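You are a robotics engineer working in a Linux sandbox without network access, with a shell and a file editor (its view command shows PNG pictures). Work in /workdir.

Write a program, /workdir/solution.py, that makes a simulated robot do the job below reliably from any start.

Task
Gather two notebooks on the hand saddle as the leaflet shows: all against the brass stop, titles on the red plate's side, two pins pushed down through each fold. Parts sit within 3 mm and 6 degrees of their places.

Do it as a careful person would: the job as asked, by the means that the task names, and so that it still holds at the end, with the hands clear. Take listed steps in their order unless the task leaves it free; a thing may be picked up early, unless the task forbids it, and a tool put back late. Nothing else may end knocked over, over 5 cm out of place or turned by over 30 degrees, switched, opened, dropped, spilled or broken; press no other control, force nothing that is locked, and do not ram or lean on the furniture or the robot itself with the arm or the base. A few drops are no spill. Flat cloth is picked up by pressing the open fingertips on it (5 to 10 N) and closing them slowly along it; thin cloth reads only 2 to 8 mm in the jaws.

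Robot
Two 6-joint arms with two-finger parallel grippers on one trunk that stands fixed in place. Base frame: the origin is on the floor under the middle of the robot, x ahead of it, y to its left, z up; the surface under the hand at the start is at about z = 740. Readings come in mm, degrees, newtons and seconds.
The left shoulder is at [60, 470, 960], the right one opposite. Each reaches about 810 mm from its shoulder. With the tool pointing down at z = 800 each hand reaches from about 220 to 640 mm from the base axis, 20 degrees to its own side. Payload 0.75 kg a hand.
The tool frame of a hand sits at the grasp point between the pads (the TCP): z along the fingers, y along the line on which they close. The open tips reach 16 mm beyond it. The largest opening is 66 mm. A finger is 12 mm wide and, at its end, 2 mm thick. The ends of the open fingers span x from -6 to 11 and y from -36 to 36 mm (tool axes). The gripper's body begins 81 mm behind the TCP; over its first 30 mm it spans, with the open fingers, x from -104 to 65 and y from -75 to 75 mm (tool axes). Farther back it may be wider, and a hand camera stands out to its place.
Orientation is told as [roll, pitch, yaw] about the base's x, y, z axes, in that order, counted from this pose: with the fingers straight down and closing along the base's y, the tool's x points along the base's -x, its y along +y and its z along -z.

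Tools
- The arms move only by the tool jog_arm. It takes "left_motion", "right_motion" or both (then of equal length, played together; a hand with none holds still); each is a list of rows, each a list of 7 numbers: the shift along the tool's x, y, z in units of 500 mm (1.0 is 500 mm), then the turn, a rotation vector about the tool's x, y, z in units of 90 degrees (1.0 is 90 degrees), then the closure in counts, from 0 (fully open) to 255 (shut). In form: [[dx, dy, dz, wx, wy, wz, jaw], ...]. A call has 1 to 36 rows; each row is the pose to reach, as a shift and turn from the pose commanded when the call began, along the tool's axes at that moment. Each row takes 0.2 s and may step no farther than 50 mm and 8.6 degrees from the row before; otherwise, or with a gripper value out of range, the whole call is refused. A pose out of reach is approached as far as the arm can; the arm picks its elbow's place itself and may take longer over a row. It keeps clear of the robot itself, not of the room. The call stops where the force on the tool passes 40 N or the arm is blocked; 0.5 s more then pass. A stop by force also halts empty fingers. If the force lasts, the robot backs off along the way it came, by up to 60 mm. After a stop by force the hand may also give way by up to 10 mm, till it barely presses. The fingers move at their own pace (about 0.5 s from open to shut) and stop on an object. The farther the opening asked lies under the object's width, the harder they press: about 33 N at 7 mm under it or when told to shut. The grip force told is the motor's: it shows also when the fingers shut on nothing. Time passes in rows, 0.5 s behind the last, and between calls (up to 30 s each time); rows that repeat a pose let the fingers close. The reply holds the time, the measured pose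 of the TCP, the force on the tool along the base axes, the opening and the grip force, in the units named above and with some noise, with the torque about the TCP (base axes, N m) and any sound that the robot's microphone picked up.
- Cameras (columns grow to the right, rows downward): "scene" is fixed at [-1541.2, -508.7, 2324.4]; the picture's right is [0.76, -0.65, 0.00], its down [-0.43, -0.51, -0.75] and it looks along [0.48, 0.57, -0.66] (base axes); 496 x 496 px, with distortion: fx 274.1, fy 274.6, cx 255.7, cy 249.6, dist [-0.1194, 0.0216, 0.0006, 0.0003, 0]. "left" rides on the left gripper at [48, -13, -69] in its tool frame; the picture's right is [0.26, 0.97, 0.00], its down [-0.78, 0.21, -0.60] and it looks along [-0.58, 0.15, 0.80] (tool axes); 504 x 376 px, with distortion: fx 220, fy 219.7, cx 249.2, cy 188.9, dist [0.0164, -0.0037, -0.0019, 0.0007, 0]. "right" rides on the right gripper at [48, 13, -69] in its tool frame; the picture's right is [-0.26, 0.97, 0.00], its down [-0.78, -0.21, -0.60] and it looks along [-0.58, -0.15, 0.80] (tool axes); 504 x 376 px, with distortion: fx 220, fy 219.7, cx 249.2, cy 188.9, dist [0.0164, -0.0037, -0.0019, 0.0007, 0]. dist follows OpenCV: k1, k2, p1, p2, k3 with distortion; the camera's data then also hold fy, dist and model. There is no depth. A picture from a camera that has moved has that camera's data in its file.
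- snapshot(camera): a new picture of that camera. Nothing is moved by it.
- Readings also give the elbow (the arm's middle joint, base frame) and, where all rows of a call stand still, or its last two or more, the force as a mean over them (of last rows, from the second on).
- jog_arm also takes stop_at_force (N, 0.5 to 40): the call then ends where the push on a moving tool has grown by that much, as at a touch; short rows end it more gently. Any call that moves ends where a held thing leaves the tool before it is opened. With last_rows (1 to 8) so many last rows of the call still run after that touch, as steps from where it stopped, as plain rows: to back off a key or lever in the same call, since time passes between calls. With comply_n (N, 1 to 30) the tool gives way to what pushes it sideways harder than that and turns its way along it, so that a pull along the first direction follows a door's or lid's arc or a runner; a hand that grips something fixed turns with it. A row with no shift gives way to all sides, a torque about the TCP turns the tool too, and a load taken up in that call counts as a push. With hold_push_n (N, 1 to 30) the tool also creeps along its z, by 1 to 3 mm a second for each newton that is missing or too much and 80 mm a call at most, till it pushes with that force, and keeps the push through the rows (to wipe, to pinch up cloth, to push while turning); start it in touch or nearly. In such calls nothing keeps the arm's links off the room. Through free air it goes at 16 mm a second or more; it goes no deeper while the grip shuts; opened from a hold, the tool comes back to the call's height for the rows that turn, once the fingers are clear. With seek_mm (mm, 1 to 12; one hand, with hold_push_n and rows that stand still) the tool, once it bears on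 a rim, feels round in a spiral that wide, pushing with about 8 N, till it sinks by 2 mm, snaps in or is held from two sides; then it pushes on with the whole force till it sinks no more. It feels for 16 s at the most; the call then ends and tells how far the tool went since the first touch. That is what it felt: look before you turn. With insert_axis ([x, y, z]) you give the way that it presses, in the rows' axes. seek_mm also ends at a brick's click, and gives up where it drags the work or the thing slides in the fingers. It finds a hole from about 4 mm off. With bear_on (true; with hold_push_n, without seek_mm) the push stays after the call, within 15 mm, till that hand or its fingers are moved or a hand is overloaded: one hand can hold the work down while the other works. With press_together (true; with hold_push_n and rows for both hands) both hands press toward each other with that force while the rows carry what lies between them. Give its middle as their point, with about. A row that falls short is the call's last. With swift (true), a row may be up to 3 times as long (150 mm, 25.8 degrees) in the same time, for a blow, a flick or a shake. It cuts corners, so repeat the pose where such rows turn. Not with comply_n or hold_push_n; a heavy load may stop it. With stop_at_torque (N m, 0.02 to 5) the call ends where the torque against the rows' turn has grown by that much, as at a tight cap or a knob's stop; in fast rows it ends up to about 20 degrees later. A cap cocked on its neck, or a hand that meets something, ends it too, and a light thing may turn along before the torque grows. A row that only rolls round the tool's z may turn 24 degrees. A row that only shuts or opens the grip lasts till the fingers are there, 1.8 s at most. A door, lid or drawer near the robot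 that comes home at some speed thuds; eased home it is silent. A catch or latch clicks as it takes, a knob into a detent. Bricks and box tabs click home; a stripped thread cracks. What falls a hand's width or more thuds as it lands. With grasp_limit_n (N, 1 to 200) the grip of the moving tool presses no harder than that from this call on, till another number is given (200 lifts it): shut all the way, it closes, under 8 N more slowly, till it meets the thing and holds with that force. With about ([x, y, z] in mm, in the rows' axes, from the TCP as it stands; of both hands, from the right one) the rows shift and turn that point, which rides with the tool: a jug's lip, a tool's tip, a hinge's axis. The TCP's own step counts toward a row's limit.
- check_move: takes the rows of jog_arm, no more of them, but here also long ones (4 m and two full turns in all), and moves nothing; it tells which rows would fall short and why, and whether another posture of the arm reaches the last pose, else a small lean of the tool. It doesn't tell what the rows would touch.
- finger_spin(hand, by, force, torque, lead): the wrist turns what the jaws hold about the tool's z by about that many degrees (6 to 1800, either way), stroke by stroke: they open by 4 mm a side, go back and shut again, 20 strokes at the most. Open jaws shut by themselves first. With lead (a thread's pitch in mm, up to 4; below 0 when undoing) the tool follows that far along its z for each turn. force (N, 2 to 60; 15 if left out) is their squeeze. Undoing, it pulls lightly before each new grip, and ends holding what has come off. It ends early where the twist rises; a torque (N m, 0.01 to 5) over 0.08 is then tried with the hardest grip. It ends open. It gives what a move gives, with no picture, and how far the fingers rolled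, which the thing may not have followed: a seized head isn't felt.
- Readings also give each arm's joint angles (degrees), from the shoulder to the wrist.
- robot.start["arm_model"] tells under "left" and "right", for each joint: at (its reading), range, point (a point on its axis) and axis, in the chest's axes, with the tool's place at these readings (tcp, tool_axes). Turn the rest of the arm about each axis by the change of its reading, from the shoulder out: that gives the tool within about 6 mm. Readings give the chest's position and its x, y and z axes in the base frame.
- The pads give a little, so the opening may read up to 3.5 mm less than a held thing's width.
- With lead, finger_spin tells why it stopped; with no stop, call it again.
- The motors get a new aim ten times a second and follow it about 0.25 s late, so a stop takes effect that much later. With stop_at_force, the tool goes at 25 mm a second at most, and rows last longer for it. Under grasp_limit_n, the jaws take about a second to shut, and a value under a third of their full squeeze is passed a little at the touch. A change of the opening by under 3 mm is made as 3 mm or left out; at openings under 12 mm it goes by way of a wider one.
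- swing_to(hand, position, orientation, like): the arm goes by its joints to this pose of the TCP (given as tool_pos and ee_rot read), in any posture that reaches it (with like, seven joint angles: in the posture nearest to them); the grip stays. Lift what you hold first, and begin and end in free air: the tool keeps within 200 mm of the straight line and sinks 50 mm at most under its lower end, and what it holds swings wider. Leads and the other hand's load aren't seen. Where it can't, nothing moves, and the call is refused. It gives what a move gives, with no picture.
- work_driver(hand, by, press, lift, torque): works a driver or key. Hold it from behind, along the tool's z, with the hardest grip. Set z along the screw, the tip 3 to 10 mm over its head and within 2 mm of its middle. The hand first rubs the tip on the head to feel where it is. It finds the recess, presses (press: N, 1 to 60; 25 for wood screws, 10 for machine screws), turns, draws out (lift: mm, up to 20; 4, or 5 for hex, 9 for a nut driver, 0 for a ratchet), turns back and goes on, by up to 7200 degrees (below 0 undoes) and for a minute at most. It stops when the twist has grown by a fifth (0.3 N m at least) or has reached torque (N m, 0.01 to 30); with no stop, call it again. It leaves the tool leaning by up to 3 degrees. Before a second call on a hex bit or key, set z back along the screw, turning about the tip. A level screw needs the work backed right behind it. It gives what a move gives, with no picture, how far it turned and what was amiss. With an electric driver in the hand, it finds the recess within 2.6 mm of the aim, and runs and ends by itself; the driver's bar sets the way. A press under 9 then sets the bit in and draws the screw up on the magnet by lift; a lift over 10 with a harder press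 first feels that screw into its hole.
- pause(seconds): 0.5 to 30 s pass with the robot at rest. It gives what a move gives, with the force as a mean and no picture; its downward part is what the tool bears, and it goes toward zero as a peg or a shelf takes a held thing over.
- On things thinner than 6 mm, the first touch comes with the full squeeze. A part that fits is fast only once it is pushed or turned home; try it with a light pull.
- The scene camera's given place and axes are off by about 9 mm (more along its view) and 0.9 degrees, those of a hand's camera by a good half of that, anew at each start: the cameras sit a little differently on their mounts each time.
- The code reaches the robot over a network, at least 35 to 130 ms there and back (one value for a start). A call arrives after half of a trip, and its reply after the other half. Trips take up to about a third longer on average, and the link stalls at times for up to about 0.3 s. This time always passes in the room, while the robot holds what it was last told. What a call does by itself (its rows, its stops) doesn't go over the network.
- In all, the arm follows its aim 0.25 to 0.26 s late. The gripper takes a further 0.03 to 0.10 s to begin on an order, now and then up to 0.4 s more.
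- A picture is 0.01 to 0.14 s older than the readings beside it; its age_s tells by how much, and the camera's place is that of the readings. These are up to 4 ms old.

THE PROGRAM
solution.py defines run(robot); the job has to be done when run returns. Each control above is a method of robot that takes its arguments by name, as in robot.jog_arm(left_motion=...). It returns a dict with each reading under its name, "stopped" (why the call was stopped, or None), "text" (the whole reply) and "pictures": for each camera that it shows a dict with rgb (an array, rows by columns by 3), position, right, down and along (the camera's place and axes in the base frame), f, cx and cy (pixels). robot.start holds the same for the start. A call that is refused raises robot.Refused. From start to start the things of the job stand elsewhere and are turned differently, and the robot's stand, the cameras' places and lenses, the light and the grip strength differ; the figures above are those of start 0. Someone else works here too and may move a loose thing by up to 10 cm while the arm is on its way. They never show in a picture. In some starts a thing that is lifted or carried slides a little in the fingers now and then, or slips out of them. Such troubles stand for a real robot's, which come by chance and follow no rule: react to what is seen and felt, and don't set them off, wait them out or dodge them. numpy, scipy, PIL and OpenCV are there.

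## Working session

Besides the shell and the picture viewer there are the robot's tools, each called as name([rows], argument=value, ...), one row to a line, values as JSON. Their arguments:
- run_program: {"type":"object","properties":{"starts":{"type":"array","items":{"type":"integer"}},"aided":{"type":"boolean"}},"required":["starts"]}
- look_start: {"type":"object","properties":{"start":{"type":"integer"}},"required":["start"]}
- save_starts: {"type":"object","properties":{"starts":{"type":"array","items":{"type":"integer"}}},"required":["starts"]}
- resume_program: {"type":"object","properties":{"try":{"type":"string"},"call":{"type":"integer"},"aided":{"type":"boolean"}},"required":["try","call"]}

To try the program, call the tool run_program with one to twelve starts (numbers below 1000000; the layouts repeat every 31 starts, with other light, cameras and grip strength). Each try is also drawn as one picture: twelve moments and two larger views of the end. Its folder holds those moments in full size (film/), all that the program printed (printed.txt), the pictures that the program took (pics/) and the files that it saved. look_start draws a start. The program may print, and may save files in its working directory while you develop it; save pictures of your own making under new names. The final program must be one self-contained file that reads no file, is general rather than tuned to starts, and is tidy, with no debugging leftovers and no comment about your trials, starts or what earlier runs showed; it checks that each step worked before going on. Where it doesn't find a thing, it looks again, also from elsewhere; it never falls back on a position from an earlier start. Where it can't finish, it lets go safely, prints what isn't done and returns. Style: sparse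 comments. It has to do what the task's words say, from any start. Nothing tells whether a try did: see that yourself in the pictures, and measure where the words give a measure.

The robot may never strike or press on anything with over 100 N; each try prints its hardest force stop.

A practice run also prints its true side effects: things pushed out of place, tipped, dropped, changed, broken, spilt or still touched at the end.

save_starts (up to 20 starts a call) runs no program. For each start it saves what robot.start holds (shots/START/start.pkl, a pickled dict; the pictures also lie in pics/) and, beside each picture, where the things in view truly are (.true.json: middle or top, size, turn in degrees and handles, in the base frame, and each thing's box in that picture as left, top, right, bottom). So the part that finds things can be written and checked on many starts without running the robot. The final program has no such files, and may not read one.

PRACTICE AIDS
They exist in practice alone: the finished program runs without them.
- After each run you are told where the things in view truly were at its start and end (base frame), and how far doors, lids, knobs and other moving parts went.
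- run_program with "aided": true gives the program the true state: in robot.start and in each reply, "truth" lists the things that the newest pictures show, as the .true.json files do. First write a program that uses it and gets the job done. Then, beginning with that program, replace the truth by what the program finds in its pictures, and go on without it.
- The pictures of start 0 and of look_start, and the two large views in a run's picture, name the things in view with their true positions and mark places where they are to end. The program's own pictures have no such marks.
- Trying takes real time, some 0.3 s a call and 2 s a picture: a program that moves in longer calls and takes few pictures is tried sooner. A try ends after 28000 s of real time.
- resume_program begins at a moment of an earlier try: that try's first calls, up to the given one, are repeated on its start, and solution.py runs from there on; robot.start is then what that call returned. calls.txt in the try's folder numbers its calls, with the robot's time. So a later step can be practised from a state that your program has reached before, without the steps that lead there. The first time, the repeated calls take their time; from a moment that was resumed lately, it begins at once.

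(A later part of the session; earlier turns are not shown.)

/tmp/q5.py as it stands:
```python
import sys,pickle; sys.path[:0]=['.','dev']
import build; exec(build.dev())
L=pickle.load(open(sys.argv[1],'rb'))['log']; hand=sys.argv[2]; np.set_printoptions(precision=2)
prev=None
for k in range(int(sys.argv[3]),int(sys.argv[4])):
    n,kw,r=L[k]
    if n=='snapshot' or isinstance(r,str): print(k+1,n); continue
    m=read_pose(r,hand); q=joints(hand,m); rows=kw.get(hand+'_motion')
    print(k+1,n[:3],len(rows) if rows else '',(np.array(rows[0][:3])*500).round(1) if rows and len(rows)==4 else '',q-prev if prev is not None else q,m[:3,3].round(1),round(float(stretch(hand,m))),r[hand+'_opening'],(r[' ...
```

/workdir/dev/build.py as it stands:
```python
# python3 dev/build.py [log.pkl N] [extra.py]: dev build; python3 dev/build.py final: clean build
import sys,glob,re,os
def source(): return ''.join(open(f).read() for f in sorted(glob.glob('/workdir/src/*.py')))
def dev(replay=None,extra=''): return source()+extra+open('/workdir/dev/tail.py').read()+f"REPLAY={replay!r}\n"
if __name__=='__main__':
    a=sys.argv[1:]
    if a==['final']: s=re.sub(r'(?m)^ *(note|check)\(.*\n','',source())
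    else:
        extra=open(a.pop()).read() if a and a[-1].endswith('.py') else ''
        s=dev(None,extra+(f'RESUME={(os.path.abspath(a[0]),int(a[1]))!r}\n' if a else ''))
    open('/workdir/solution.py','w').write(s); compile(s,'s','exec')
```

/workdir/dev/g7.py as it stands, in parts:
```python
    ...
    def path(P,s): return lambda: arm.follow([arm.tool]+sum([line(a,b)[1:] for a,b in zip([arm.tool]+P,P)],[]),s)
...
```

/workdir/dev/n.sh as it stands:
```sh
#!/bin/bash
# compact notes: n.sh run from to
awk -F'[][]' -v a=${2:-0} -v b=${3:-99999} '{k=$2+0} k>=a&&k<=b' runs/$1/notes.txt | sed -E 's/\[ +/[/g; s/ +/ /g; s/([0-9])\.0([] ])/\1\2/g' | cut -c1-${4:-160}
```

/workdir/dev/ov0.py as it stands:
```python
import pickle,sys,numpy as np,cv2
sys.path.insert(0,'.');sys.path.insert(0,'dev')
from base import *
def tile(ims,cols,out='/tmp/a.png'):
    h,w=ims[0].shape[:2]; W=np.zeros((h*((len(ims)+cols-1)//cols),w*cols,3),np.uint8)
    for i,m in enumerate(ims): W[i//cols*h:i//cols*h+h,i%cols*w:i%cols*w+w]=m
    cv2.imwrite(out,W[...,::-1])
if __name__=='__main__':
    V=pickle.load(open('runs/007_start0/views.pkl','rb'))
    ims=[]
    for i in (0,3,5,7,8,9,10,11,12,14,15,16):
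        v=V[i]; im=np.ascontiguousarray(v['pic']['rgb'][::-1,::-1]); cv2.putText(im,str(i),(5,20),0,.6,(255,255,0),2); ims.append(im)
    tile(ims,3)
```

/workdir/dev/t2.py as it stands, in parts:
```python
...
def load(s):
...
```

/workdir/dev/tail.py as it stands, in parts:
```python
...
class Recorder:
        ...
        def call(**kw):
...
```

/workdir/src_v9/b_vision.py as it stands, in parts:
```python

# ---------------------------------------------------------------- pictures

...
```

run_program(starts=[63,71,46,47,50,51,55,59], aided=true)

```text
start 63: the program ran to its end; ended at 1275 s after 835 calls; force stops 0; side effects: none; picture: runs/042_start63/film.png
truly, at the start (base frame, mm): gathering saddle middle [541.0, 4.0, 824.0], turned 105.0 degrees; white folded section middle [312.0, 288.0, 795.0], turned -80.0 degrees; white folded section middle [603.0, -272.0, 788.0], turned 71.0 degrees; yellow folded section middle [286.0, -140.0, 788.0], turned -92.0 degrees; yellow folded section middle [613.0, 280.0, 788.0], turned 70.0 degrees; blue folded section middle [441.0, 287.0, 795.0], turned -90.0 degrees; blue folded section middle [323.0, -347.0, 795.0], turned -54.0 degrees; teal folded cover middle [344.0, 112.0, 795.0], turned 9.0 degrees; purple folded cover middle [441.0, -311.0, 795.0], turned 88.0 degrees; red register pin middle [314.0, 21.0, 782.0], turned -90.0 degrees; red register pin middle [314.0, -29.0, 782.0], turned -90.0 degrees; red register pin middle [369.0, 21.0, 782.0], turned -90.0 degrees; red register pin middle [369.0, -29.0, 782.0], turned -90.0 degrees; gathering board middle [440.0, -3.0, 757.0], turned -90.0 degrees
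truly, at the end (base frame, mm): gathering saddle middle [541.0, 4.0, 824.0], turned 105.0 degrees; white folded section middle [521.0, 75.0, 836.0], turned -75.0 degrees; white folded section middle [560.0, -68.0, 836.0], turned 105.0 degrees; yellow folded section middle [560.0, -68.0, 840.0], turned 105.0 degrees; yellow folded section middle [521.0, 76.0, 840.0], turned 105.0 degrees; blue folded section middle [521.0, 76.0, 844.0], turned -75.0 degrees; blue folded section middle [560.0, -68.0, 844.0], turned -75.0 degrees; teal folded cover middle [560.0, -68.0, 848.0], turned 105.0 degrees; purple folded cover middle [521.0, 76.0, 848.0], turned 105.0 degrees; red register pin middle [551.0, -35.0, 879.0], turned -124.0 degrees; red register pin middle [530.0, 42.0, 879.0], turned -71.0 degrees; red register pin middle [569.0, -101.0, 879.0], turned -114.0 degrees; red register pin middle [513.0, 109.0, 879.0], turned -64.0 degrees; address label middle [519.0, 655.0, 816.0], turned -90.0 degrees; brown mailer right inner wall middle [404.0, 694.0, 741.0], turned to -0.0 degrees (shut 90.0, open 0.0)
truly, parts that move: brown mailer right inner wall turns from 90 (shut) to 0 (open) degrees: -0 at the start, -0 to -0 on the way, -0 at the end; brown mailer right wall top turns from 90 (shut) to 0 (open) degrees: -0 at the start, -0 to -0 on the way, -0 at the end
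GOOD 12 bad

start 71: the program ran to its end; ended at 1318 s after 949 calls; force stops 1, the hardest at 61 N; side effects: none; picture: runs/042_start71/film.png
truly, at the start (base frame, mm): gathering saddle middle [538.0, -16.0, 824.0], turned -70.0 degrees; white folded section middle [346.0, 304.0, 795.0], turned -91.0 degrees; white folded section middle [589.0, -259.0, 795.0], turned 178.0 degrees; yellow folded section middle [336.0, -166.0, 795.0], turned -91.0 degrees; yellow folded section middle [574.0, 338.0, 795.0], turned -142.0 degrees; blue folded section middle [450.0, 272.0, 795.0], turned -91.0 degrees; blue folded section middle [329.0, -365.0, 795.0], turned -114.0 degrees; teal folded cover middle [302.0, 134.0, 795.0], turned 102.0 degrees; purple folded cover middle [457.0, -331.0, 795.0], turned -88.0 degrees; red register pin middle [319.0, 9.0, 782.0], turned -91.0 degrees; red register pin middle [318.0, -41.0, 782.0], turned -91.0 degrees; red register pin middle [374.0, 8.0, 782.0], turned -91.0 degrees; red register pin middle [373.0, -42.0, 782.0], turned -91.0 degrees; gathering board middle [444.0, -18.0, 757.0], turned -91.0 degrees
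truly, at the end (base frame, mm): gathering saddle middle [539.0, -16.0, 824.0], turned -70.0 degrees; white folded section middle [514.0, 53.0, 836.0], turned -70.0 degrees; white folded section middle [564.0, -86.0, 836.0], turned 110.0 degrees; yellow folded section middle [564.0, -86.0, 840.0], turned -70.0 degrees; yellow folded section middle [514.0, 54.0, 840.0], turned -70.0 degrees; blue folded section middle [514.0, 53.0, 844.0], turned -70.0 degrees; blue folded section middle [564.0, -86.0, 844.0], turned -70.0 degrees; teal folded cover middle [514.0, 53.0, 848.0], turned -70.0 degrees; purple folded cover middle [564.0, -86.0, 848.0], turned -70.0 degrees; red register pin middle [525.0, 21.0, 879.0], turned -50.0 degrees; red register pin middle [575.0, -119.0, 879.0], turned -121.0 degrees; red register pin middle [503.0, 86.0, 879.0], turned -72.0 degrees; red register pin middle [552.0, -53.0, 879.0], turned -115.0 degrees; address label middle [519.0, 705.0, 816.0], turned -90.0 degrees
truly, parts that move: brown mailer right inner wall turns from 90 (shut) to 0 (open) degrees: -0 at the start, -0 to -0 on the way, -0 at the end; brown mailer right wall top turns from 90 (shut) to 0 (open) degrees: -0 at the start, -0 to -0 on the way, -0 at the end; brown mailer right outer wall turns from 90 (shut) to 0 (open) degrees: -0 at the start, -0 to -0 on the way, -0 at the end; brown mailer right front ear turns from 90 (shut) to 0 (open) degrees: -0 at the start, -0 to -0 on the way, -0 at the end
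GOOD 10 bad

start 46: the program ran to its end; ended at 893 s after 606 calls; force stops 0; side effects: none; picture: runs/042_start46/film.png
truly, at the start (base frame, mm): gathering saddle middle [543.0, 41.0, 824.0], turned -109.0 degrees; white folded section middle [321.0, 342.0, 795.0], turned -90.0 degrees; white folded section middle [590.0, -347.0, 795.0], turned -165.0 degrees; yellow folded section middle [354.0, -108.0, 795.0], turned 119.0 degrees; yellow folded section middle [583.0, 382.0, 795.0], turned -162.0 degrees; blue folded section middle [427.0, 313.0, 795.0], turned -90.0 degrees; blue folded section middle [321.0, -387.0, 795.0], turned -93.0 degrees; teal folded cover middle [335.0, 143.0, 795.0], turned 141.0 degrees; purple folded cover middle [430.0, -267.0, 795.0], turned -90.0 degrees; red register pin middle [302.0, 46.0, 782.0], turned -90.0 degrees; red register pin middle [303.0, -4.0, 782.0], turned -90.0 degrees; red register pin middle [357.0, 46.0, 782.0], turned -90.0 degrees; red register pin middle [358.0, -4.0, 782.0], turned -90.0 degrees; gathering board middle [428.0, 23.0, 757.0], turned -90.0 degrees
truly, at the end (base frame, mm): gathering saddle middle [543.0, 41.0, 824.0], turned -109.0 degrees; white folded section middle [519.0, -29.0, 836.0], turned -109.0 degrees; yellow folded section middle [519.0, -29.0, 840.0], turned 71.0 degrees; blue folded section middle [519.0, -29.0, 844.0], turned 71.0 degrees; teal folded cover middle [568.0, 111.0, 848.0], turned -109.0 degrees; purple folded cover middle [519.0, -30.0, 848.0], turned -109.0 degrees; red register pin middle [507.0, -63.0, 879.0], turned -109.0 degrees; red register pin middle [556.0, 79.0, 879.0], turned -60.0 degrees; red register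 pin middle [579.0, 145.0, 879.0], turned -69.0 degrees; red register pin middle [530.0, 3.0, 879.0], turned -129.0 degrees; address label middle [519.0, 705.0, 816.0], turned -90.0 degrees
truly, parts that move: brown mailer right inner wall turns from 90 (shut) to 0 (open) degrees: -0 at the start, -0 to -0 on the way, -0 at the end; brown mailer right outer wall turns from 90 (shut) to 0 (open) degrees: -0 at the start, -0 to -0 on the way, -0 at the end; brown mailer right front ear turns from 90 (shut) to 0 (open) degrees: -0 at the start, -0 to -0 on the way, -0 at the end; brown mailer right wall top turns from 90 (shut) to 0 (open) degrees: -0 at the start, -0 to -0 on the way, -0 at the end; brown mailer right back ear turns from 90 (shut) to 0 (open) degrees: 0 at the start, 0 to 0 on the way, 0 at the end; brown mailer right lid wing turns from 90 (shut) to 0 (open) degrees: 0 at the start, 0 to 0 on the way, 0 at the end
GOOD 5 bad

start 47: the program ran to its end; ended at 228 s after 151 calls; force stops 0; side effects: none; picture: runs/042_start47/film.png
truly, at the start (base frame, mm): gathering saddle middle [500.0, 7.0, 824.0], turned -92.0 degrees; white folded section middle [344.0, 331.0, 795.0], turned -92.0 degrees; white folded section middle [602.0, -234.0, 788.0], turned 86.0 degrees; yellow folded section middle [331.0, -139.0, 795.0], turned -92.0 degrees; yellow folded section middle [616.0, 267.0, 788.0], turned -80.0 degrees; blue folded section middle [488.0, 347.0, 795.0], turned -123.0 degrees; blue folded section middle [311.0, -399.0, 795.0], turned 57.0 degrees; teal folded cover middle [325.0, 148.0, 795.0], turned -16.0 degrees; purple folded cover middle [453.0, -333.0, 795.0], turned 65.0 degrees; red register pin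 middle [314.0, 36.0, 782.0], turned -92.0 degrees; red register pin middle [313.0, -14.0, 782.0], turned -92.0 degrees; red register pin middle [369.0, 34.0, 782.0], turned -92.0 degrees; red register pin middle [368.0, -16.0, 782.0], turned -92.0 degrees; gathering board middle [440.0, 8.0, 757.0], turned -92.0 degrees
truly, at the end (base frame, mm): gathering saddle middle [500.0, 7.0, 824.0], turned -92.0 degrees; white folded section middle [502.0, 70.0, 856.0], turned -92.0 degrees; white folded section middle [497.0, -84.0, 836.0], turned 88.0 degrees; yellow folded section middle [331.0, -138.0, 795.0], turned -92.0 degrees; yellow folded section middle [616.0, 267.0, 788.0], turned -80.0 degrees; blue folded section middle [488.0, 347.0, 795.0], turned -123.0 degrees; blue folded section middle [311.0, -399.0, 795.0], turned 57.0 degrees; teal folded cover middle [325.0, 148.0, 795.0], turned -16.0 degrees; purple folded cover middle [453.0, -333.0, 795.0], turned 65.0 degrees; red register pin middle [314.0, 36.0, 782.0], turned -92.0 degrees; red register pin middle [313.0, -14.0, 782.0], turned -92.0 degrees; red register pin middle [369.0, 34.0, 782.0], turned -92.0 degrees; red register pin middle [368.0, -16.0, 782.0], turned -92.0 degrees; address label middle [519.0, 705.0, 816.0], turned -90.0 degrees
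truly, parts that move: brown mailer right inner wall turns from 90 (shut) to 0 (open) degrees: -0 at the start, -0 to -0 on the way, -0 at the end; brown mailer right outer wall turns from 90 (shut) to 0 (open) degrees: -0 at the start, -0 to -0 on the way, -0 at the end; brown mailer right front ear turns from 90 (shut) to 0 (open) degrees: -0 at the start, -0 to -0 on the way, -0 at the end; brown mailer right back ear turns from 90 (shut) to 0 (open) degrees: 0 at the start, 0 to 0 on the way, 0 at the end
Not done, as the saddle is not to be seen. Still to place: white section, yellow section, yellow section, blue section, blue section, teal cover, purple cover, red pin, red pin, red pin, red pin
GOOD 0 bad white[-63   0 104]a16 white[91  0 84]a0 yellow[ 151 -164   43]a0 yellow[-264  107   36]a12

start 50: the program ran to its end; ended at 725 s after 465 calls; force stops 0; side effects: none; picture: runs/042_start50/film.png
truly, at the start (base frame, mm): gathering saddle middle [487.0, 82.0, 824.0], turned 94.0 degrees; white folded section middle [325.0, 402.0, 795.0], turned -65.0 degrees; white folded section middle [617.0, -273.0, 793.0], turned 54.0 degrees; yellow folded section middle [328.0, -75.0, 795.0], turned -100.0 degrees; yellow folded section middle [553.0, 333.0, 795.0], turned -91.0 degrees; blue folded section middle [448.0, 334.0, 795.0], turned -91.0 degrees; blue folded section middle [315.0, -247.0, 795.0], turned 64.0 degrees; teal folded cover middle [358.0, 170.0, 795.0], turned -104.0 degrees; purple folded cover middle [470.0, -328.0, 795.0], turned 75.0 degrees; red register pin middle [319.0, 69.0, 782.0], turned -91.0 degrees; red register pin middle [318.0, 19.0, 782.0], turned -91.0 degrees; red register pin middle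 [374.0, 69.0, 782.0], turned -91.0 degrees; red register pin middle [373.0, 19.0, 782.0], turned -91.0 degrees; gathering board middle [444.0, 44.0, 757.0], turned -91.0 degrees
truly, at the end (base frame, mm): gathering saddle middle [487.0, 82.0, 824.0], turned 93.0 degrees; white folded section middle [483.0, 156.0, 836.0], turned -87.0 degrees; white folded section middle [492.0, 9.0, 836.0], turned 93.0 degrees; yellow folded section middle [492.0, 9.0, 840.0], turned -87.0 degrees; yellow folded section middle [483.0, 156.0, 840.0], turned -87.0 degrees; blue folded section middle [483.0, 157.0, 844.0], turned -87.0 degrees; blue folded section middle [492.0, 9.0, 844.0], turned -87.0 degrees; teal folded cover middle [358.0, 170.0, 795.0], turned -104.0 degrees; purple folded cover middle [474.0, -322.0, 795.0], turned 76.0 degrees; red register pin middle [319.0, 69.0, 782.0], turned -91.0 degrees; red register pin middle [318.0, 19.0, 782.0], turned -91.0 degrees; red register pin middle [374.0, 69.0, 782.0], turned -91.0 degrees; red register pin middle [373.0, 19.0, 782.0], turned -91.0 degrees; address label middle [519.0, 705.0, 816.0], turned -90.0 degrees
truly, parts that move: brown mailer right inner wall turns from 90 (shut) to 0 (open) degrees: -0 at the start, -0 to -0 on the way, -0 at the end; brown mailer right front ear turns from 90 (shut) to 0 (open) degrees: -0 at the start, -0 to -0 on the way, -0 at the end; brown mailer right outer wall turns from 90 (shut) to 0 (open) degrees: -0 at the start, -0 to -0 on the way, -0 at the end; brown mailer right back ear turns from 90 (shut) to 0 (open) degrees: 0 at the start, 0 to 0 on the way, 0 at the end; brown mailer front wall turns from 90 (shut) to 0 (open) degrees: 0 at the start, 0 to 0 on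 the way, 0 at the end; brown mailer right lid wing turns from 90 (shut) to 0 (open) degrees: 0 at the start, 0 to 0 on the way, 0 at the end
Not done, as the saddle is not to be seen. Still to place: teal cover, purple cover, red pin, red pin, red pin, red pin
GOOD 6 bad teal[ 95 124  43]a163 purple[-403   34   43]a17 red[ -4 168  30]a4 red[-54 172  30]a4

start 51: the program ran to its end; ended at 484 s after 290 calls; force stops 0; side effects: none; picture: runs/042_start51/film.png
truly, at the start (base frame, mm): gathering saddle middle [501.0, 8.0, 824.0], turned -92.0 degrees; white folded section middle [350.0, 334.0, 795.0], turned -92.0 degrees; white folded section middle [570.0, -374.0, 795.0], turned -16.0 degrees; yellow folded section middle [330.0, -135.0, 795.0], turned -92.0 degrees; yellow folded section middle [569.0, 374.0, 795.0], turned -68.0 degrees; blue folded section middle [454.0, 300.0, 795.0], turned -92.0 degrees; teal folded cover middle [320.0, 153.0, 795.0], turned -80.0 degrees; purple folded cover middle [429.0, -279.0, 795.0], turned -92.0 degrees; red register pin middle [317.0, 40.0, 782.0], turned -92.0 degrees; red register pin middle [314.0, -10.0, 782.0], turned -92.0 degrees; red register pin middle [371.0, 37.0, 782.0], turned -92.0 degrees; red register pin middle [369.0, -13.0, 782.0], turned -92.0 degrees; gathering board middle [441.0, 10.0, 757.0], turned -92.0 degrees
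truly, at the end (base frame, mm): gathering saddle middle [501.0, 8.0, 824.0], turned -92.0 degrees; white folded section middle [504.0, 69.0, 856.0], turned -92.0 degrees; white folded section middle [498.0, -85.0, 836.0], turned -92.0 degrees; yellow folded section middle [330.0, -135.0, 795.0], turned -92.0 degrees; yellow folded section middle [569.0, 374.0, 795.0], turned -68.0 degrees; blue folded section middle [454.0, 300.0, 795.0], turned -92.0 degrees; blue folded section middle [302.0, -370.0, 795.0], turned 105.0 degrees; teal folded cover middle [320.0, 153.0, 795.0], turned -80.0 degrees; purple folded cover middle [429.0, -279.0, 795.0], turned -92.0 degrees; red register pin middle [317.0, 40.0, 782.0], turned -92.0 degrees; red register pin middle [314.0, -10.0, 782.0], turned -92.0 degrees; red register pin middle [371.0, 37.0, 782.0], turned -92.0 degrees; red register pin middle [369.0, -13.0, 782.0], turned -92.0 degrees; address label middle [519.0, 705.0, 816.0], turned -90.0 degrees
truly, parts that move: brown mailer right inner wall turns from 90 (shut) to 0 (open) degrees: -0 at the start, -0 to -0 on the way, -0 at the end; brown mailer right outer wall turns from 90 (shut) to 0 (open) degrees: -0 at the start, -0 to -0 on the way, -0 at the end; brown mailer right front ear turns from 90 (shut) to 0 (open) degrees: -0 at the start, -0 to -0 on the way, -0 at the end; brown mailer right back ear turns from 90 (shut) to 0 (open) degrees: 0 at the start, 0 to 0 on the way, 0 at the end
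Not done, as the white section is not where it was. Still to place: white section, yellow section, yellow section, blue section, blue section, teal cover, purple cover, red pin, red pin, red pin, red pin
GOOD 0 bad white[-61   1 104]a16 white[93  0 84]a0 yellow[ 149 -166   43]a0 yellow[-368   55   43]a24

start 55: the program ran to its end; ended at 1081 s after 674 calls; force stops 0; side effects: none; picture: runs/042_start55/film.png
truly, at the start (base frame, mm): gathering saddle middle [545.0, 62.0, 824.0], turned 66.0 degrees; white folded section middle [317.0, 384.0, 795.0], turned 80.0 degrees; white folded section middle [608.0, -295.0, 795.0], turned -131.0 degrees; yellow folded section middle [357.0, -124.0, 795.0], turned -103.0 degrees; yellow folded section middle [586.0, 354.0, 795.0], turned -103.0 degrees; blue folded section middle [444.0, 332.0, 795.0], turned -88.0 degrees; blue folded section middle [370.0, -257.0, 795.0], turned -173.0 degrees; teal folded cover middle [320.0, 186.0, 795.0], turned 117.0 degrees; purple folded cover middle [477.0, -380.0, 795.0], turned -80.0 degrees; red register pin middle [335.0, 40.0, 782.0], turned -87.0 degrees; red register pin middle [337.0, -10.0, 782.0], turned -87.0 degrees; red register pin middle [390.0, 43.0, 782.0], turned -87.0 degrees; red register pin middle [392.0, -7.0, 782.0], turned -87.0 degrees; gathering board middle [462.0, 23.0, 757.0], turned -87.0 degrees
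truly, at the end (base frame, mm): gathering saddle middle [545.0, 62.0, 824.0], turned 66.0 degrees; white folded section middle [515.0, -6.0, 836.0], turned -114.0 degrees; yellow folded section middle [514.0, -6.0, 840.0], turned -114.0 degrees; blue folded section middle [514.0, -6.0, 844.0], turned 66.0 degrees; teal folded cover middle [514.0, -6.0, 848.0], turned 66.0 degrees; purple folded cover middle [576.0, 130.0, 848.0], turned 66.0 degrees; red register pin middle [561.0, 98.0, 879.0], turned -52.0 degrees; red register pin middle [528.0, 26.0, 879.0], turned -27.0 degrees; red register pin middle [501.0, -38.0, 879.0], turned -91.0 degrees; address label middle [519.0, 705.0, 816.0], turned -90.0 degrees
truly, parts that move: brown mailer right inner wall turns from 90 (shut) to 0 (open) degrees: -0 at the start, -0 to -0 on the way, -0 at the end; brown mailer right outer wall turns from 90 (shut) to 0 (open) degrees: -0 at the start, -0 to -0 on the way, -0 at the end; brown mailer right front ear turns from 90 (shut) to 0 (open) degrees: -0 at the start, -0 to -0 on the way, -0 at the end; brown mailer right back ear turns from 90 (shut) to 0 (open) degrees: 0 at the start, 0 to 0 on the way, 0 at the end; brown mailer right lid wing turns from 90 (shut) to 0 (open) degrees: 0 at the start, 0 to 0 on the way, 0 at the end
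GOOD 8 bad

start 59: the program ran to its end; ended at 962 s after 710 calls; force stops 0; side effects: none; picture: runs/042_start59/film.png
truly, at the start (base frame, mm): gathering saddle middle [501.0, -20.0, 824.0], turned -90.0 degrees; white folded section middle [335.0, 347.0, 795.0], turned 78.0 degrees; white folded section middle [566.0, -312.0, 795.0], turned 159.0 degrees; yellow folded section middle [352.0, -119.0, 795.0], turned 172.0 degrees; yellow folded section middle [620.0, 285.0, 793.0], turned -51.0 degrees; blue folded section middle [441.0, 270.0, 795.0], turned -90.0 degrees; blue folded section middle [336.0, -340.0, 795.0], turned -90.0 degrees; teal folded cover middle [333.0, 99.0, 795.0], turned -127.0 degrees; purple folded cover middle [441.0, -310.0, 795.0], turned -90.0 degrees; red register pin middle [315.0, 4.0, 782.0], turned -90.0 degrees; red register pin middle [315.0, -46.0, 782.0], turned -90.0 degrees; red register pin middle [370.0, 4.0, 782.0], turned -90.0 degrees; red register pin middle [370.0, -46.0, 782.0], turned -90.0 degrees; gathering board middle [441.0, -20.0, 757.0], turned -90.0 degrees
truly, at the end (base frame, mm): gathering saddle middle [502.0, -20.0, 824.0], turned -90.0 degrees; white folded section middle [502.0, 55.0, 836.0], turned -90.0 degrees; white folded section middle [502.0, -94.0, 836.0], turned 90.0 degrees; yellow folded section middle [502.0, -94.0, 840.0], turned 90.0 degrees; yellow folded section middle [502.0, 54.0, 840.0], turned -90.0 degrees; blue folded section middle [502.0, 54.0, 844.0], turned -90.0 degrees; blue folded section middle [502.0, -94.0, 844.0], turned 90.0 degrees; teal folded cover middle [502.0, 54.0, 848.0], turned -90.0 degrees; purple folded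 cover middle [502.0, -94.0, 848.0], turned -90.0 degrees; red register pin middle [501.0, 20.0, 879.0], turned -73.0 degrees; red register pin middle [503.0, -59.0, 879.0], turned -112.0 degrees; red register pin middle [502.0, 89.0, 879.0], turned -70.0 degrees; red register pin middle [503.0, -129.0, 879.0], turned -100.0 degrees; address label middle [519.0, 655.0, 816.0], turned -90.0 degrees; brown mailer right inner wall middle [404.0, 694.0, 741.0], turned to -0.0 degrees (shut 90.0, open 0.0)
truly, parts that move: brown mailer right inner wall turns from 90 (shut) to 0 (open) degrees: -0 at the start, -0 to -0 on the way, -0 at the end; brown mailer right lid wing turns from 90 (shut) to 0 (open) degrees: 0 at the start, 0 to 0 on the way, 0 at the end; brown mailer right outer wall turns from 90 (shut) to 0 (open) degrees: -0 at the start, -0 to -0 on the way, -0 at the end; brown mailer right front ear turns from 90 (shut) to 0 (open) degrees: -0 at the start, -0 to -0 on the way, -0 at the end
GOOD 11 bad
```

```bash
cd /workdir; python3 dev/s.py 042 | cut -c1-900
```

```text
042_start46 |19 wR2 ~3(28.6/26.6)s|51 wL2 ~3s|86 yL*5>..|106 yL2s|144 yR*6>..|165 yR4s|203 bR2 ~8s|241 bL2 ov-50 !244 blue section is not where it was!$$$|303 bL2 ~6s|340 tL*4>..|361 tL2s|392 pR1 ~3s|429 PR1|463 PL0|497 PR0|537 PL0 MISS END606 cpu105 :: GOOD 5 bad
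042_start47 |19 wR2s|58 wL2s !91 white section is not where it was!$$$ END151 cpu44 :: ection, blue section, blue section, teal cover, purple cover, red pin, red pin, red pin, red pin / GOOD 0 bad white[-63   0 104]a16 white[91  0 84]a0 yellow[ 151 -164   43]a0 yellow[-264  107   36]a12
042_start50 |19 wR2 ~6s|56 wL3 ~3s|94 yL2s|127 yR*4>...|160 yR1 !166 yellow section is not where it was!$$$|225 yR2 !231 yellow section is not where it was!$$$|288 yR2 ~8(27.0/32.2)s|326 bR2 ~12(34.4/32.2)s|359 bL1s|398 pR3> pass15 !405 purple cover is not where it was!$$$ END465 cpu113 :: addle is not to be seen. Still to place: teal cover, purple cover, red pin, red pin, red pin, red pin / GOOD 6 bad teal[ 95 124  43]a163 purple[-403   34   43]a17 red[ -4 168  30]a4 red[-54 172  30]a4
042_start51 |19 wR*5>.|34 wR2 pass10 ~4s|68 wL2 ~4s !111 white section is not where it was!$$$|170 wL*16 !172 white section is not where it was!$$$|228 wL*16 !230 white section is not where it was!$$$|286 wL*16 !288 white section is not where it was! END290 cpu112 :: ection, blue section, blue section, teal cover, purple cover, red pin, red pin, red pin, red pin / GOOD 0 bad white[-61   1 104]a16 white[93  0 84]a0 yellow[ 149 -166   43]a0 yellow[-368   55   43]a24
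042_start55 |19 wR*5>.|37 wR2 ~6s|74 wL3s|109 yL4 ~4s|141 yR*5>..|162 yR2 ~7s|192 bR2 ~9s|223 bL3 !226 blue section is not where it was!$$$|285 bL3 ~5s|318 pR5>|336 pL4 pass7 ~8s|377 tL4> ov-22 !389 teal cover has shifted in fingers!$$$|453 tL*6>.|468 tR3s|501 PL0|541 PL1|585 PL0|628 PR0 END674 cpu147 :: GOOD 8 bad
042_start59 |19 wR*4>.|37 wR2s|69 wL3 ~8s|105 yL1 ~3s|140 yR*19. ~7|165 bR2 ~12s|204 bL1 ~3s|242 tL1s|276 pR1s|312 PR0 MISS MISS MISS MISS MISS MISS MISS|526 PL0|625 PR0|664 PL0 END710 cpu79 :: GOOD 11 bad
042_start63 $|37 wR1 ~3s ov-16 !75 white section is not where it was!$$$s|144 wL2s|176 yL*23>..........|250 yL2s|287 yR*7>. LEFT301 !302 yellow section was stopped on its way!$$$|361 yR*6>.|378 yR4 ~3(29.7/32.7)s|411 bR2 pass10s|449 bL1s|487 pR3>|505 pL3 ~3s|550 tL*6>.|567 tR3 pass6 ~9s|604 PL0|660 PR1 STOP669|703 PL0|742 PR0 END835 cpu210 :: GOOD 12 bad
042_start71 $|37 wR*5>. LEFT48 !49 white section was stopped on its way!$$|88 wR2 ~3s !116 white section is not where it was!$s|146 wL2 ~4s STOP183|187 yL*5>..|212 yL2 ~5 ov6s|248 yR*8>.|266 yR4 ~3s|298 bR4 ~3s|332 bL1 ~4s|366 tL2>|383 tL1 ~14s|414 pR2 ~3s|451 PR0 MISS MISS MISS MISS MISS MISS MISS MISS !659 a pin does not find its hole!$ MISS MISS MISS MISS MISS MISS !814 no pin is to be seen!$|835 PL1|868 PR0|908 PL0 MISS END949 cpu142 :: GOOD 10 bad
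```

```bash
cd /workdir; diff -r src src_v9 && echo same; dev/n.sh 042_start47 58 152 150; echo; dev/n.sh 042_start51 92 175 150
```

```text
same
[58] plan white section -1 left 1.8 True LEAF along32 across-20 off65 cam-1 [0 0 180 -106 0 48]
[61] pick white sup0.92/48 S0.00/0 est[-319.9 -166.2 43.3] rpy[-0.1 0.1 -0] true[-318.4 -167.2 43] y0 t0
[63] pick white sup0.98/60 S0.00/0 est[-319.8 -166.1 43.3] rpy[-0.1 -0.3 0] true[-318.4 -167.2 43] y0 t0
[65] pick white sup1.00/62 S0.00/0 est[-320.3 -166.1 43.3] rpy[-0.3 -0.1 0] true[-318.4 -167.2 43] y0 t0
[67] leaf 0.3
[70] held white sup1.00/59 S0.00/0 est[-320 -167.7 89.9] rpy[-0.8 -0.2 -0.4] true[-318.3 -168.2 91] y0 t0 hand[71 -5.5 34.4] F[-0.2 -1 -4.7] o0.3
[72] held white sup1.00/60 S0.91/23 est[-108.2 -0.1 188.6] rpy[-0.8 0 -0.4] true[-107.1 0.3 190] y0 t0 hand[71.1 -5.7 34.3] F[-10.1 3.7 -2] o0.3
[72] saddle 23 0.91
[73] saddle 0 0.0
[75] held white sup1.00/60 S0.89/19 est[-108.2 1.6 140.3] rpy[-1.2 -0 -0.2] true[-107.1 2.3 141] y0 t0 hand[70.6 -6.3 34.7] F[2 -0.9 2.6] o0.3
[77] held white sup1.00/59 S0.91/34 est[-108.5 2.2 106.5] rpy[-1.2 -0 -0.1] true[-107.1 2.3 108] y0 t0 hand[71.2 -5.4 34.1] F[1.4 -0.2 2.6] o0.3
[81] left white sup1.00/45 S0.95/73 est[-101.6 0.1 84] rpy[0 -0 -0] true[-100 -0.5 84] y0 t0
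[81] slide plan white section left 0 along13 across31 off73 cam-1
[83] pick white sup0.93/45 S0.62/13 est[-95.7 0.2 84] rpy[0.1 -0 -0] true[-94 -1.3 84] y0 t0
[85] pick white sup0.88/67 S0.48/21 est[-94.7 0.3 84] rpy[0.2 -0.1 -0.1] true[-94 -1.3 84] y0 t0
[87] pick white sup0.97/63 S0.96/26 est[-89.8 0.7 84.2] rpy[0.6 -0 -0.1] true[-90 -1.1 84] y0 t0
[88] z0 -0.0
[89] z1 -3.9 [-7 9.7 0.3]
[91] pick white sup0.41/54 S0.98/50 est[-84.7 0 84] rpy[0 0 -0] true[-63 -0.2 104] y0 t16
[91] TROUBLE the white section is not where it was
[114] survey [5.0, 5.2, 3.5] [0.0, 1.5, 1.2, 1.5, 1.6, 1.5, 1.5, 1.6, 1.5, 1.5, 1.5, 1.5, 1.5]
[132] survey [5.0, 9.4, 6.1] [0.0, 1.5, 1.3, 1.6, 1.6, 1.6, 1.6, 1.6, 1.5, 1.5, 1.5, 1.5, 1.5]
[150] survey [5.0, 15.8, 10.9] [0.0, 1.5, 1.3, 1.6, 1.6, 1.6, 1.6, 1.6, 1.5, 1.6, 1.5, 1.6, 1.6]
[151] cpu 44

[92] pick white sup0.86/44 S0.70/10 est[-99.9 0.1 84] rpy[0 -0 0] true[-99.1 1.5 84] y0 t0
[94] pick white sup0.91/64 S0.67/18 est[-99.7 0 84] rpy[-0 -0.1 -0] true[-99.1 1.5 84] y0 t0
[96] odd steel0.08/26
[96] pick white sup0.92/61 S0.08/26 est[-90.6 0 84] rpy[0 -0 -0] true[-90.1 0.9 84] y0 t0
[97] z0 -0.3
[98] z1 -4.4 [-7.2 10.2 0.8]
[100] pick white sup0.98/41 S0.97/39 est[-75.6 0.1 84] rpy[0.1 0 0] true[-76.1 1.3 84] y0 t0
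[100] pushed 2.3 short 12.3 gap 1.6
[102] pick white sup0.96/53 S1.00/69 est[-75.3 0.2 84.1] rpy[0.1 -0 0] true[-76.1 1.3 84] y0 t0
[108] z0 -0.4
[109] z1 -1.6 [-5.4 5.4 0]
[111] pick white sup0.47/49 S1.00/44 est[-84.7 0.1 84] rpy[0.2 0.1 -0.1] true[-61.1 0.9 104] y0 t16
[111] TROUBLE the white section is not where it was
[134] survey [4.0, 2.4, 3.7] [0.0, 1.2, 1.5, 1.5, 1.6, 1.5, 1.6, 1.5, 1.3, 1.5, 1.5, 1.5, 1.5]
[152] survey [4.0, 4.5, 6.9] [0.0, 1.3, 1.5, 1.6, 1.7, 1.6, 1.7, 1.5, 1.4, 1.5, 1.5, 1.5, 1.5]
[170] survey [4.0, 7.6, 12.1] [0.9, 1.3, 1.5, 1.6, 1.7, 1.7, 1.6, 1.5, 1.4, 1.6, 1.5, 1.5, 1.5]
[170] plan white section -1 left 16.3 True SPINE along35 across-0 off-4 cam-1 [-0 0 180 -77 0 41]
[172] pick white sup0.28/29 S0.66/155 est[-64 8.6 93.3] rpy[5 3.9 8.6] true[-61.1 0.9 104] y0 t16
[172] TROUBLE the white section is not where it was
```

```bash
cd /workdir && cat > dev/im.py <<'E'
# python3 dev/im.py RUN scale cols call... : raw pictures of a log
import sys,pickle,numpy as np,cv2; sys.path[:0]=['/workdir','/workdir/dev']
from ov0 import tile
def pics(spec,scale):
    ims=[]; L=None
    for a in spec:
        if 'start' in a: L=pickle.load(open(f'/workdir/runs/{a}/log.pkl','rb'))['log']; continue
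        n,kw,r=L[int(a)-1]; im=cv2.imdecode(r['pictures'][kw['camera']]['rgb'],1)
        im=np.ascontiguousarray(cv2.resize(im,None,fx=scale,fy=scale,interpolation=cv2.INTER_CUBIC)[::-1,::-1]); cv2.putText(im,a,(5,20),0,.6,(255,255,0),2); ims.append(im)
    return ims
if __name__=='__main__': tile(pics([sys.argv[1]]+sys.argv[4:],float(sys.argv[2])),int(sys.argv[3]))
E
python3 dev/im.py 042_start47 1 3 85 87 91 042_start51 100 102 111; python3 /tmp/q5.py runs/042_start47/log.pkl left 84 91 | sed -E 's/\[ +/[/g; s/ +/ /g';  python3 /tmp/q5.py runs/042_start51/log.pkl left 95 111 | sed -E 's/\[ +/[/g; s/ +/ /g'
```

```text
85 snapshot
86 jog 6 [35.61 23.99 96.36 -12.34 30.92 49.84] [505.70 177.80 885.20] 446 0.0 
87 snapshot
88 jog 4 [-8.10 -0.80 -6.00] [-0.22 0.00 -0.12 -0.31 -0.52 0.37] [508.80 178.30 886.90] 447 0.0 
89 jog 7 [0.82 1.49 -2.07 -1.38 1.91 1.92] [510.20 172.40 883.30] 454 0.0 
90 jog 5 [-0.73 -3.68 0.34 2.71 2.30 -3.69] [507.50 178.30 910.90] 453 0.0 
91 snapshot
96 snapshot
97 jog 4 [-7.50 -1.00 -6.00] [34.37 23.92 96.19 -8.94 29.63 43.27] [511.80 179.60 888.10] 447 0.0 
98 jog 7 [0.61 1.60 -2.27 -1.91 2.21 2.61] [514.80 176.00 884.10] 455 0.0 
99 jog 5 [-0.68 -3.72 0.04 3.29 2.62 -3.75] [511.60 179.90 913.60] 455 0.0 
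100 snapshot
101 jog 6 [-0.11 2.28 1.54 -0.43 -3.83 0.28] [512.50 179.70 889.10] 449 0.0 
102 snapshot
103 jog 4 [-3.90 -2.20 -6.30] [-0.02 -0.04 0.58 -0.36 -0.67 0.28] [511.90 180.80 887.10] 447 0.0 
104 jog 4 [-1.50 -0.80 -0.50] [-0.01 0.00 -0.06 0.09 0.32 -0.12] [511.40 181.20 886.90] 447 0.0 
105 jog 4 [-1.40 -0.80 -1.00] [0.04 -0.01 -0.01 -0.26 -0.03 0.32] [511.60 181.10 887.20] 448 0.0 
106 jog 4 [-1.40 -0.70 -0.90] [-0.04 -0.00 -0.05 0.28 0.10 -0.34] [511.50 181.10 887.30] 448 0.0 
107 jog 4 [-1.30 -0.80 -0.90] [-0.00 -0.00 -0.09 0.01 0.23 0.01] [511.40 181.30 887.50] 448 0.0 
108 jog 4 [-2.90 -2.10 -0.90] [0.01 -0.03 -0.02 -0.05 0.01 0.22] [511.50 181.20 887.90] 448 0.0 
109 jog 7 [1.36 1.62 -2.51 -2.15 1.26 2.77] [514.00 169.30 886.80] 457 0.0 
110 jog 5 [-1.27 -3.80 0.55 3.01 2.43 -3.81] [512.40 179.50 914.30] 455 0.0 
111 snapshot
```

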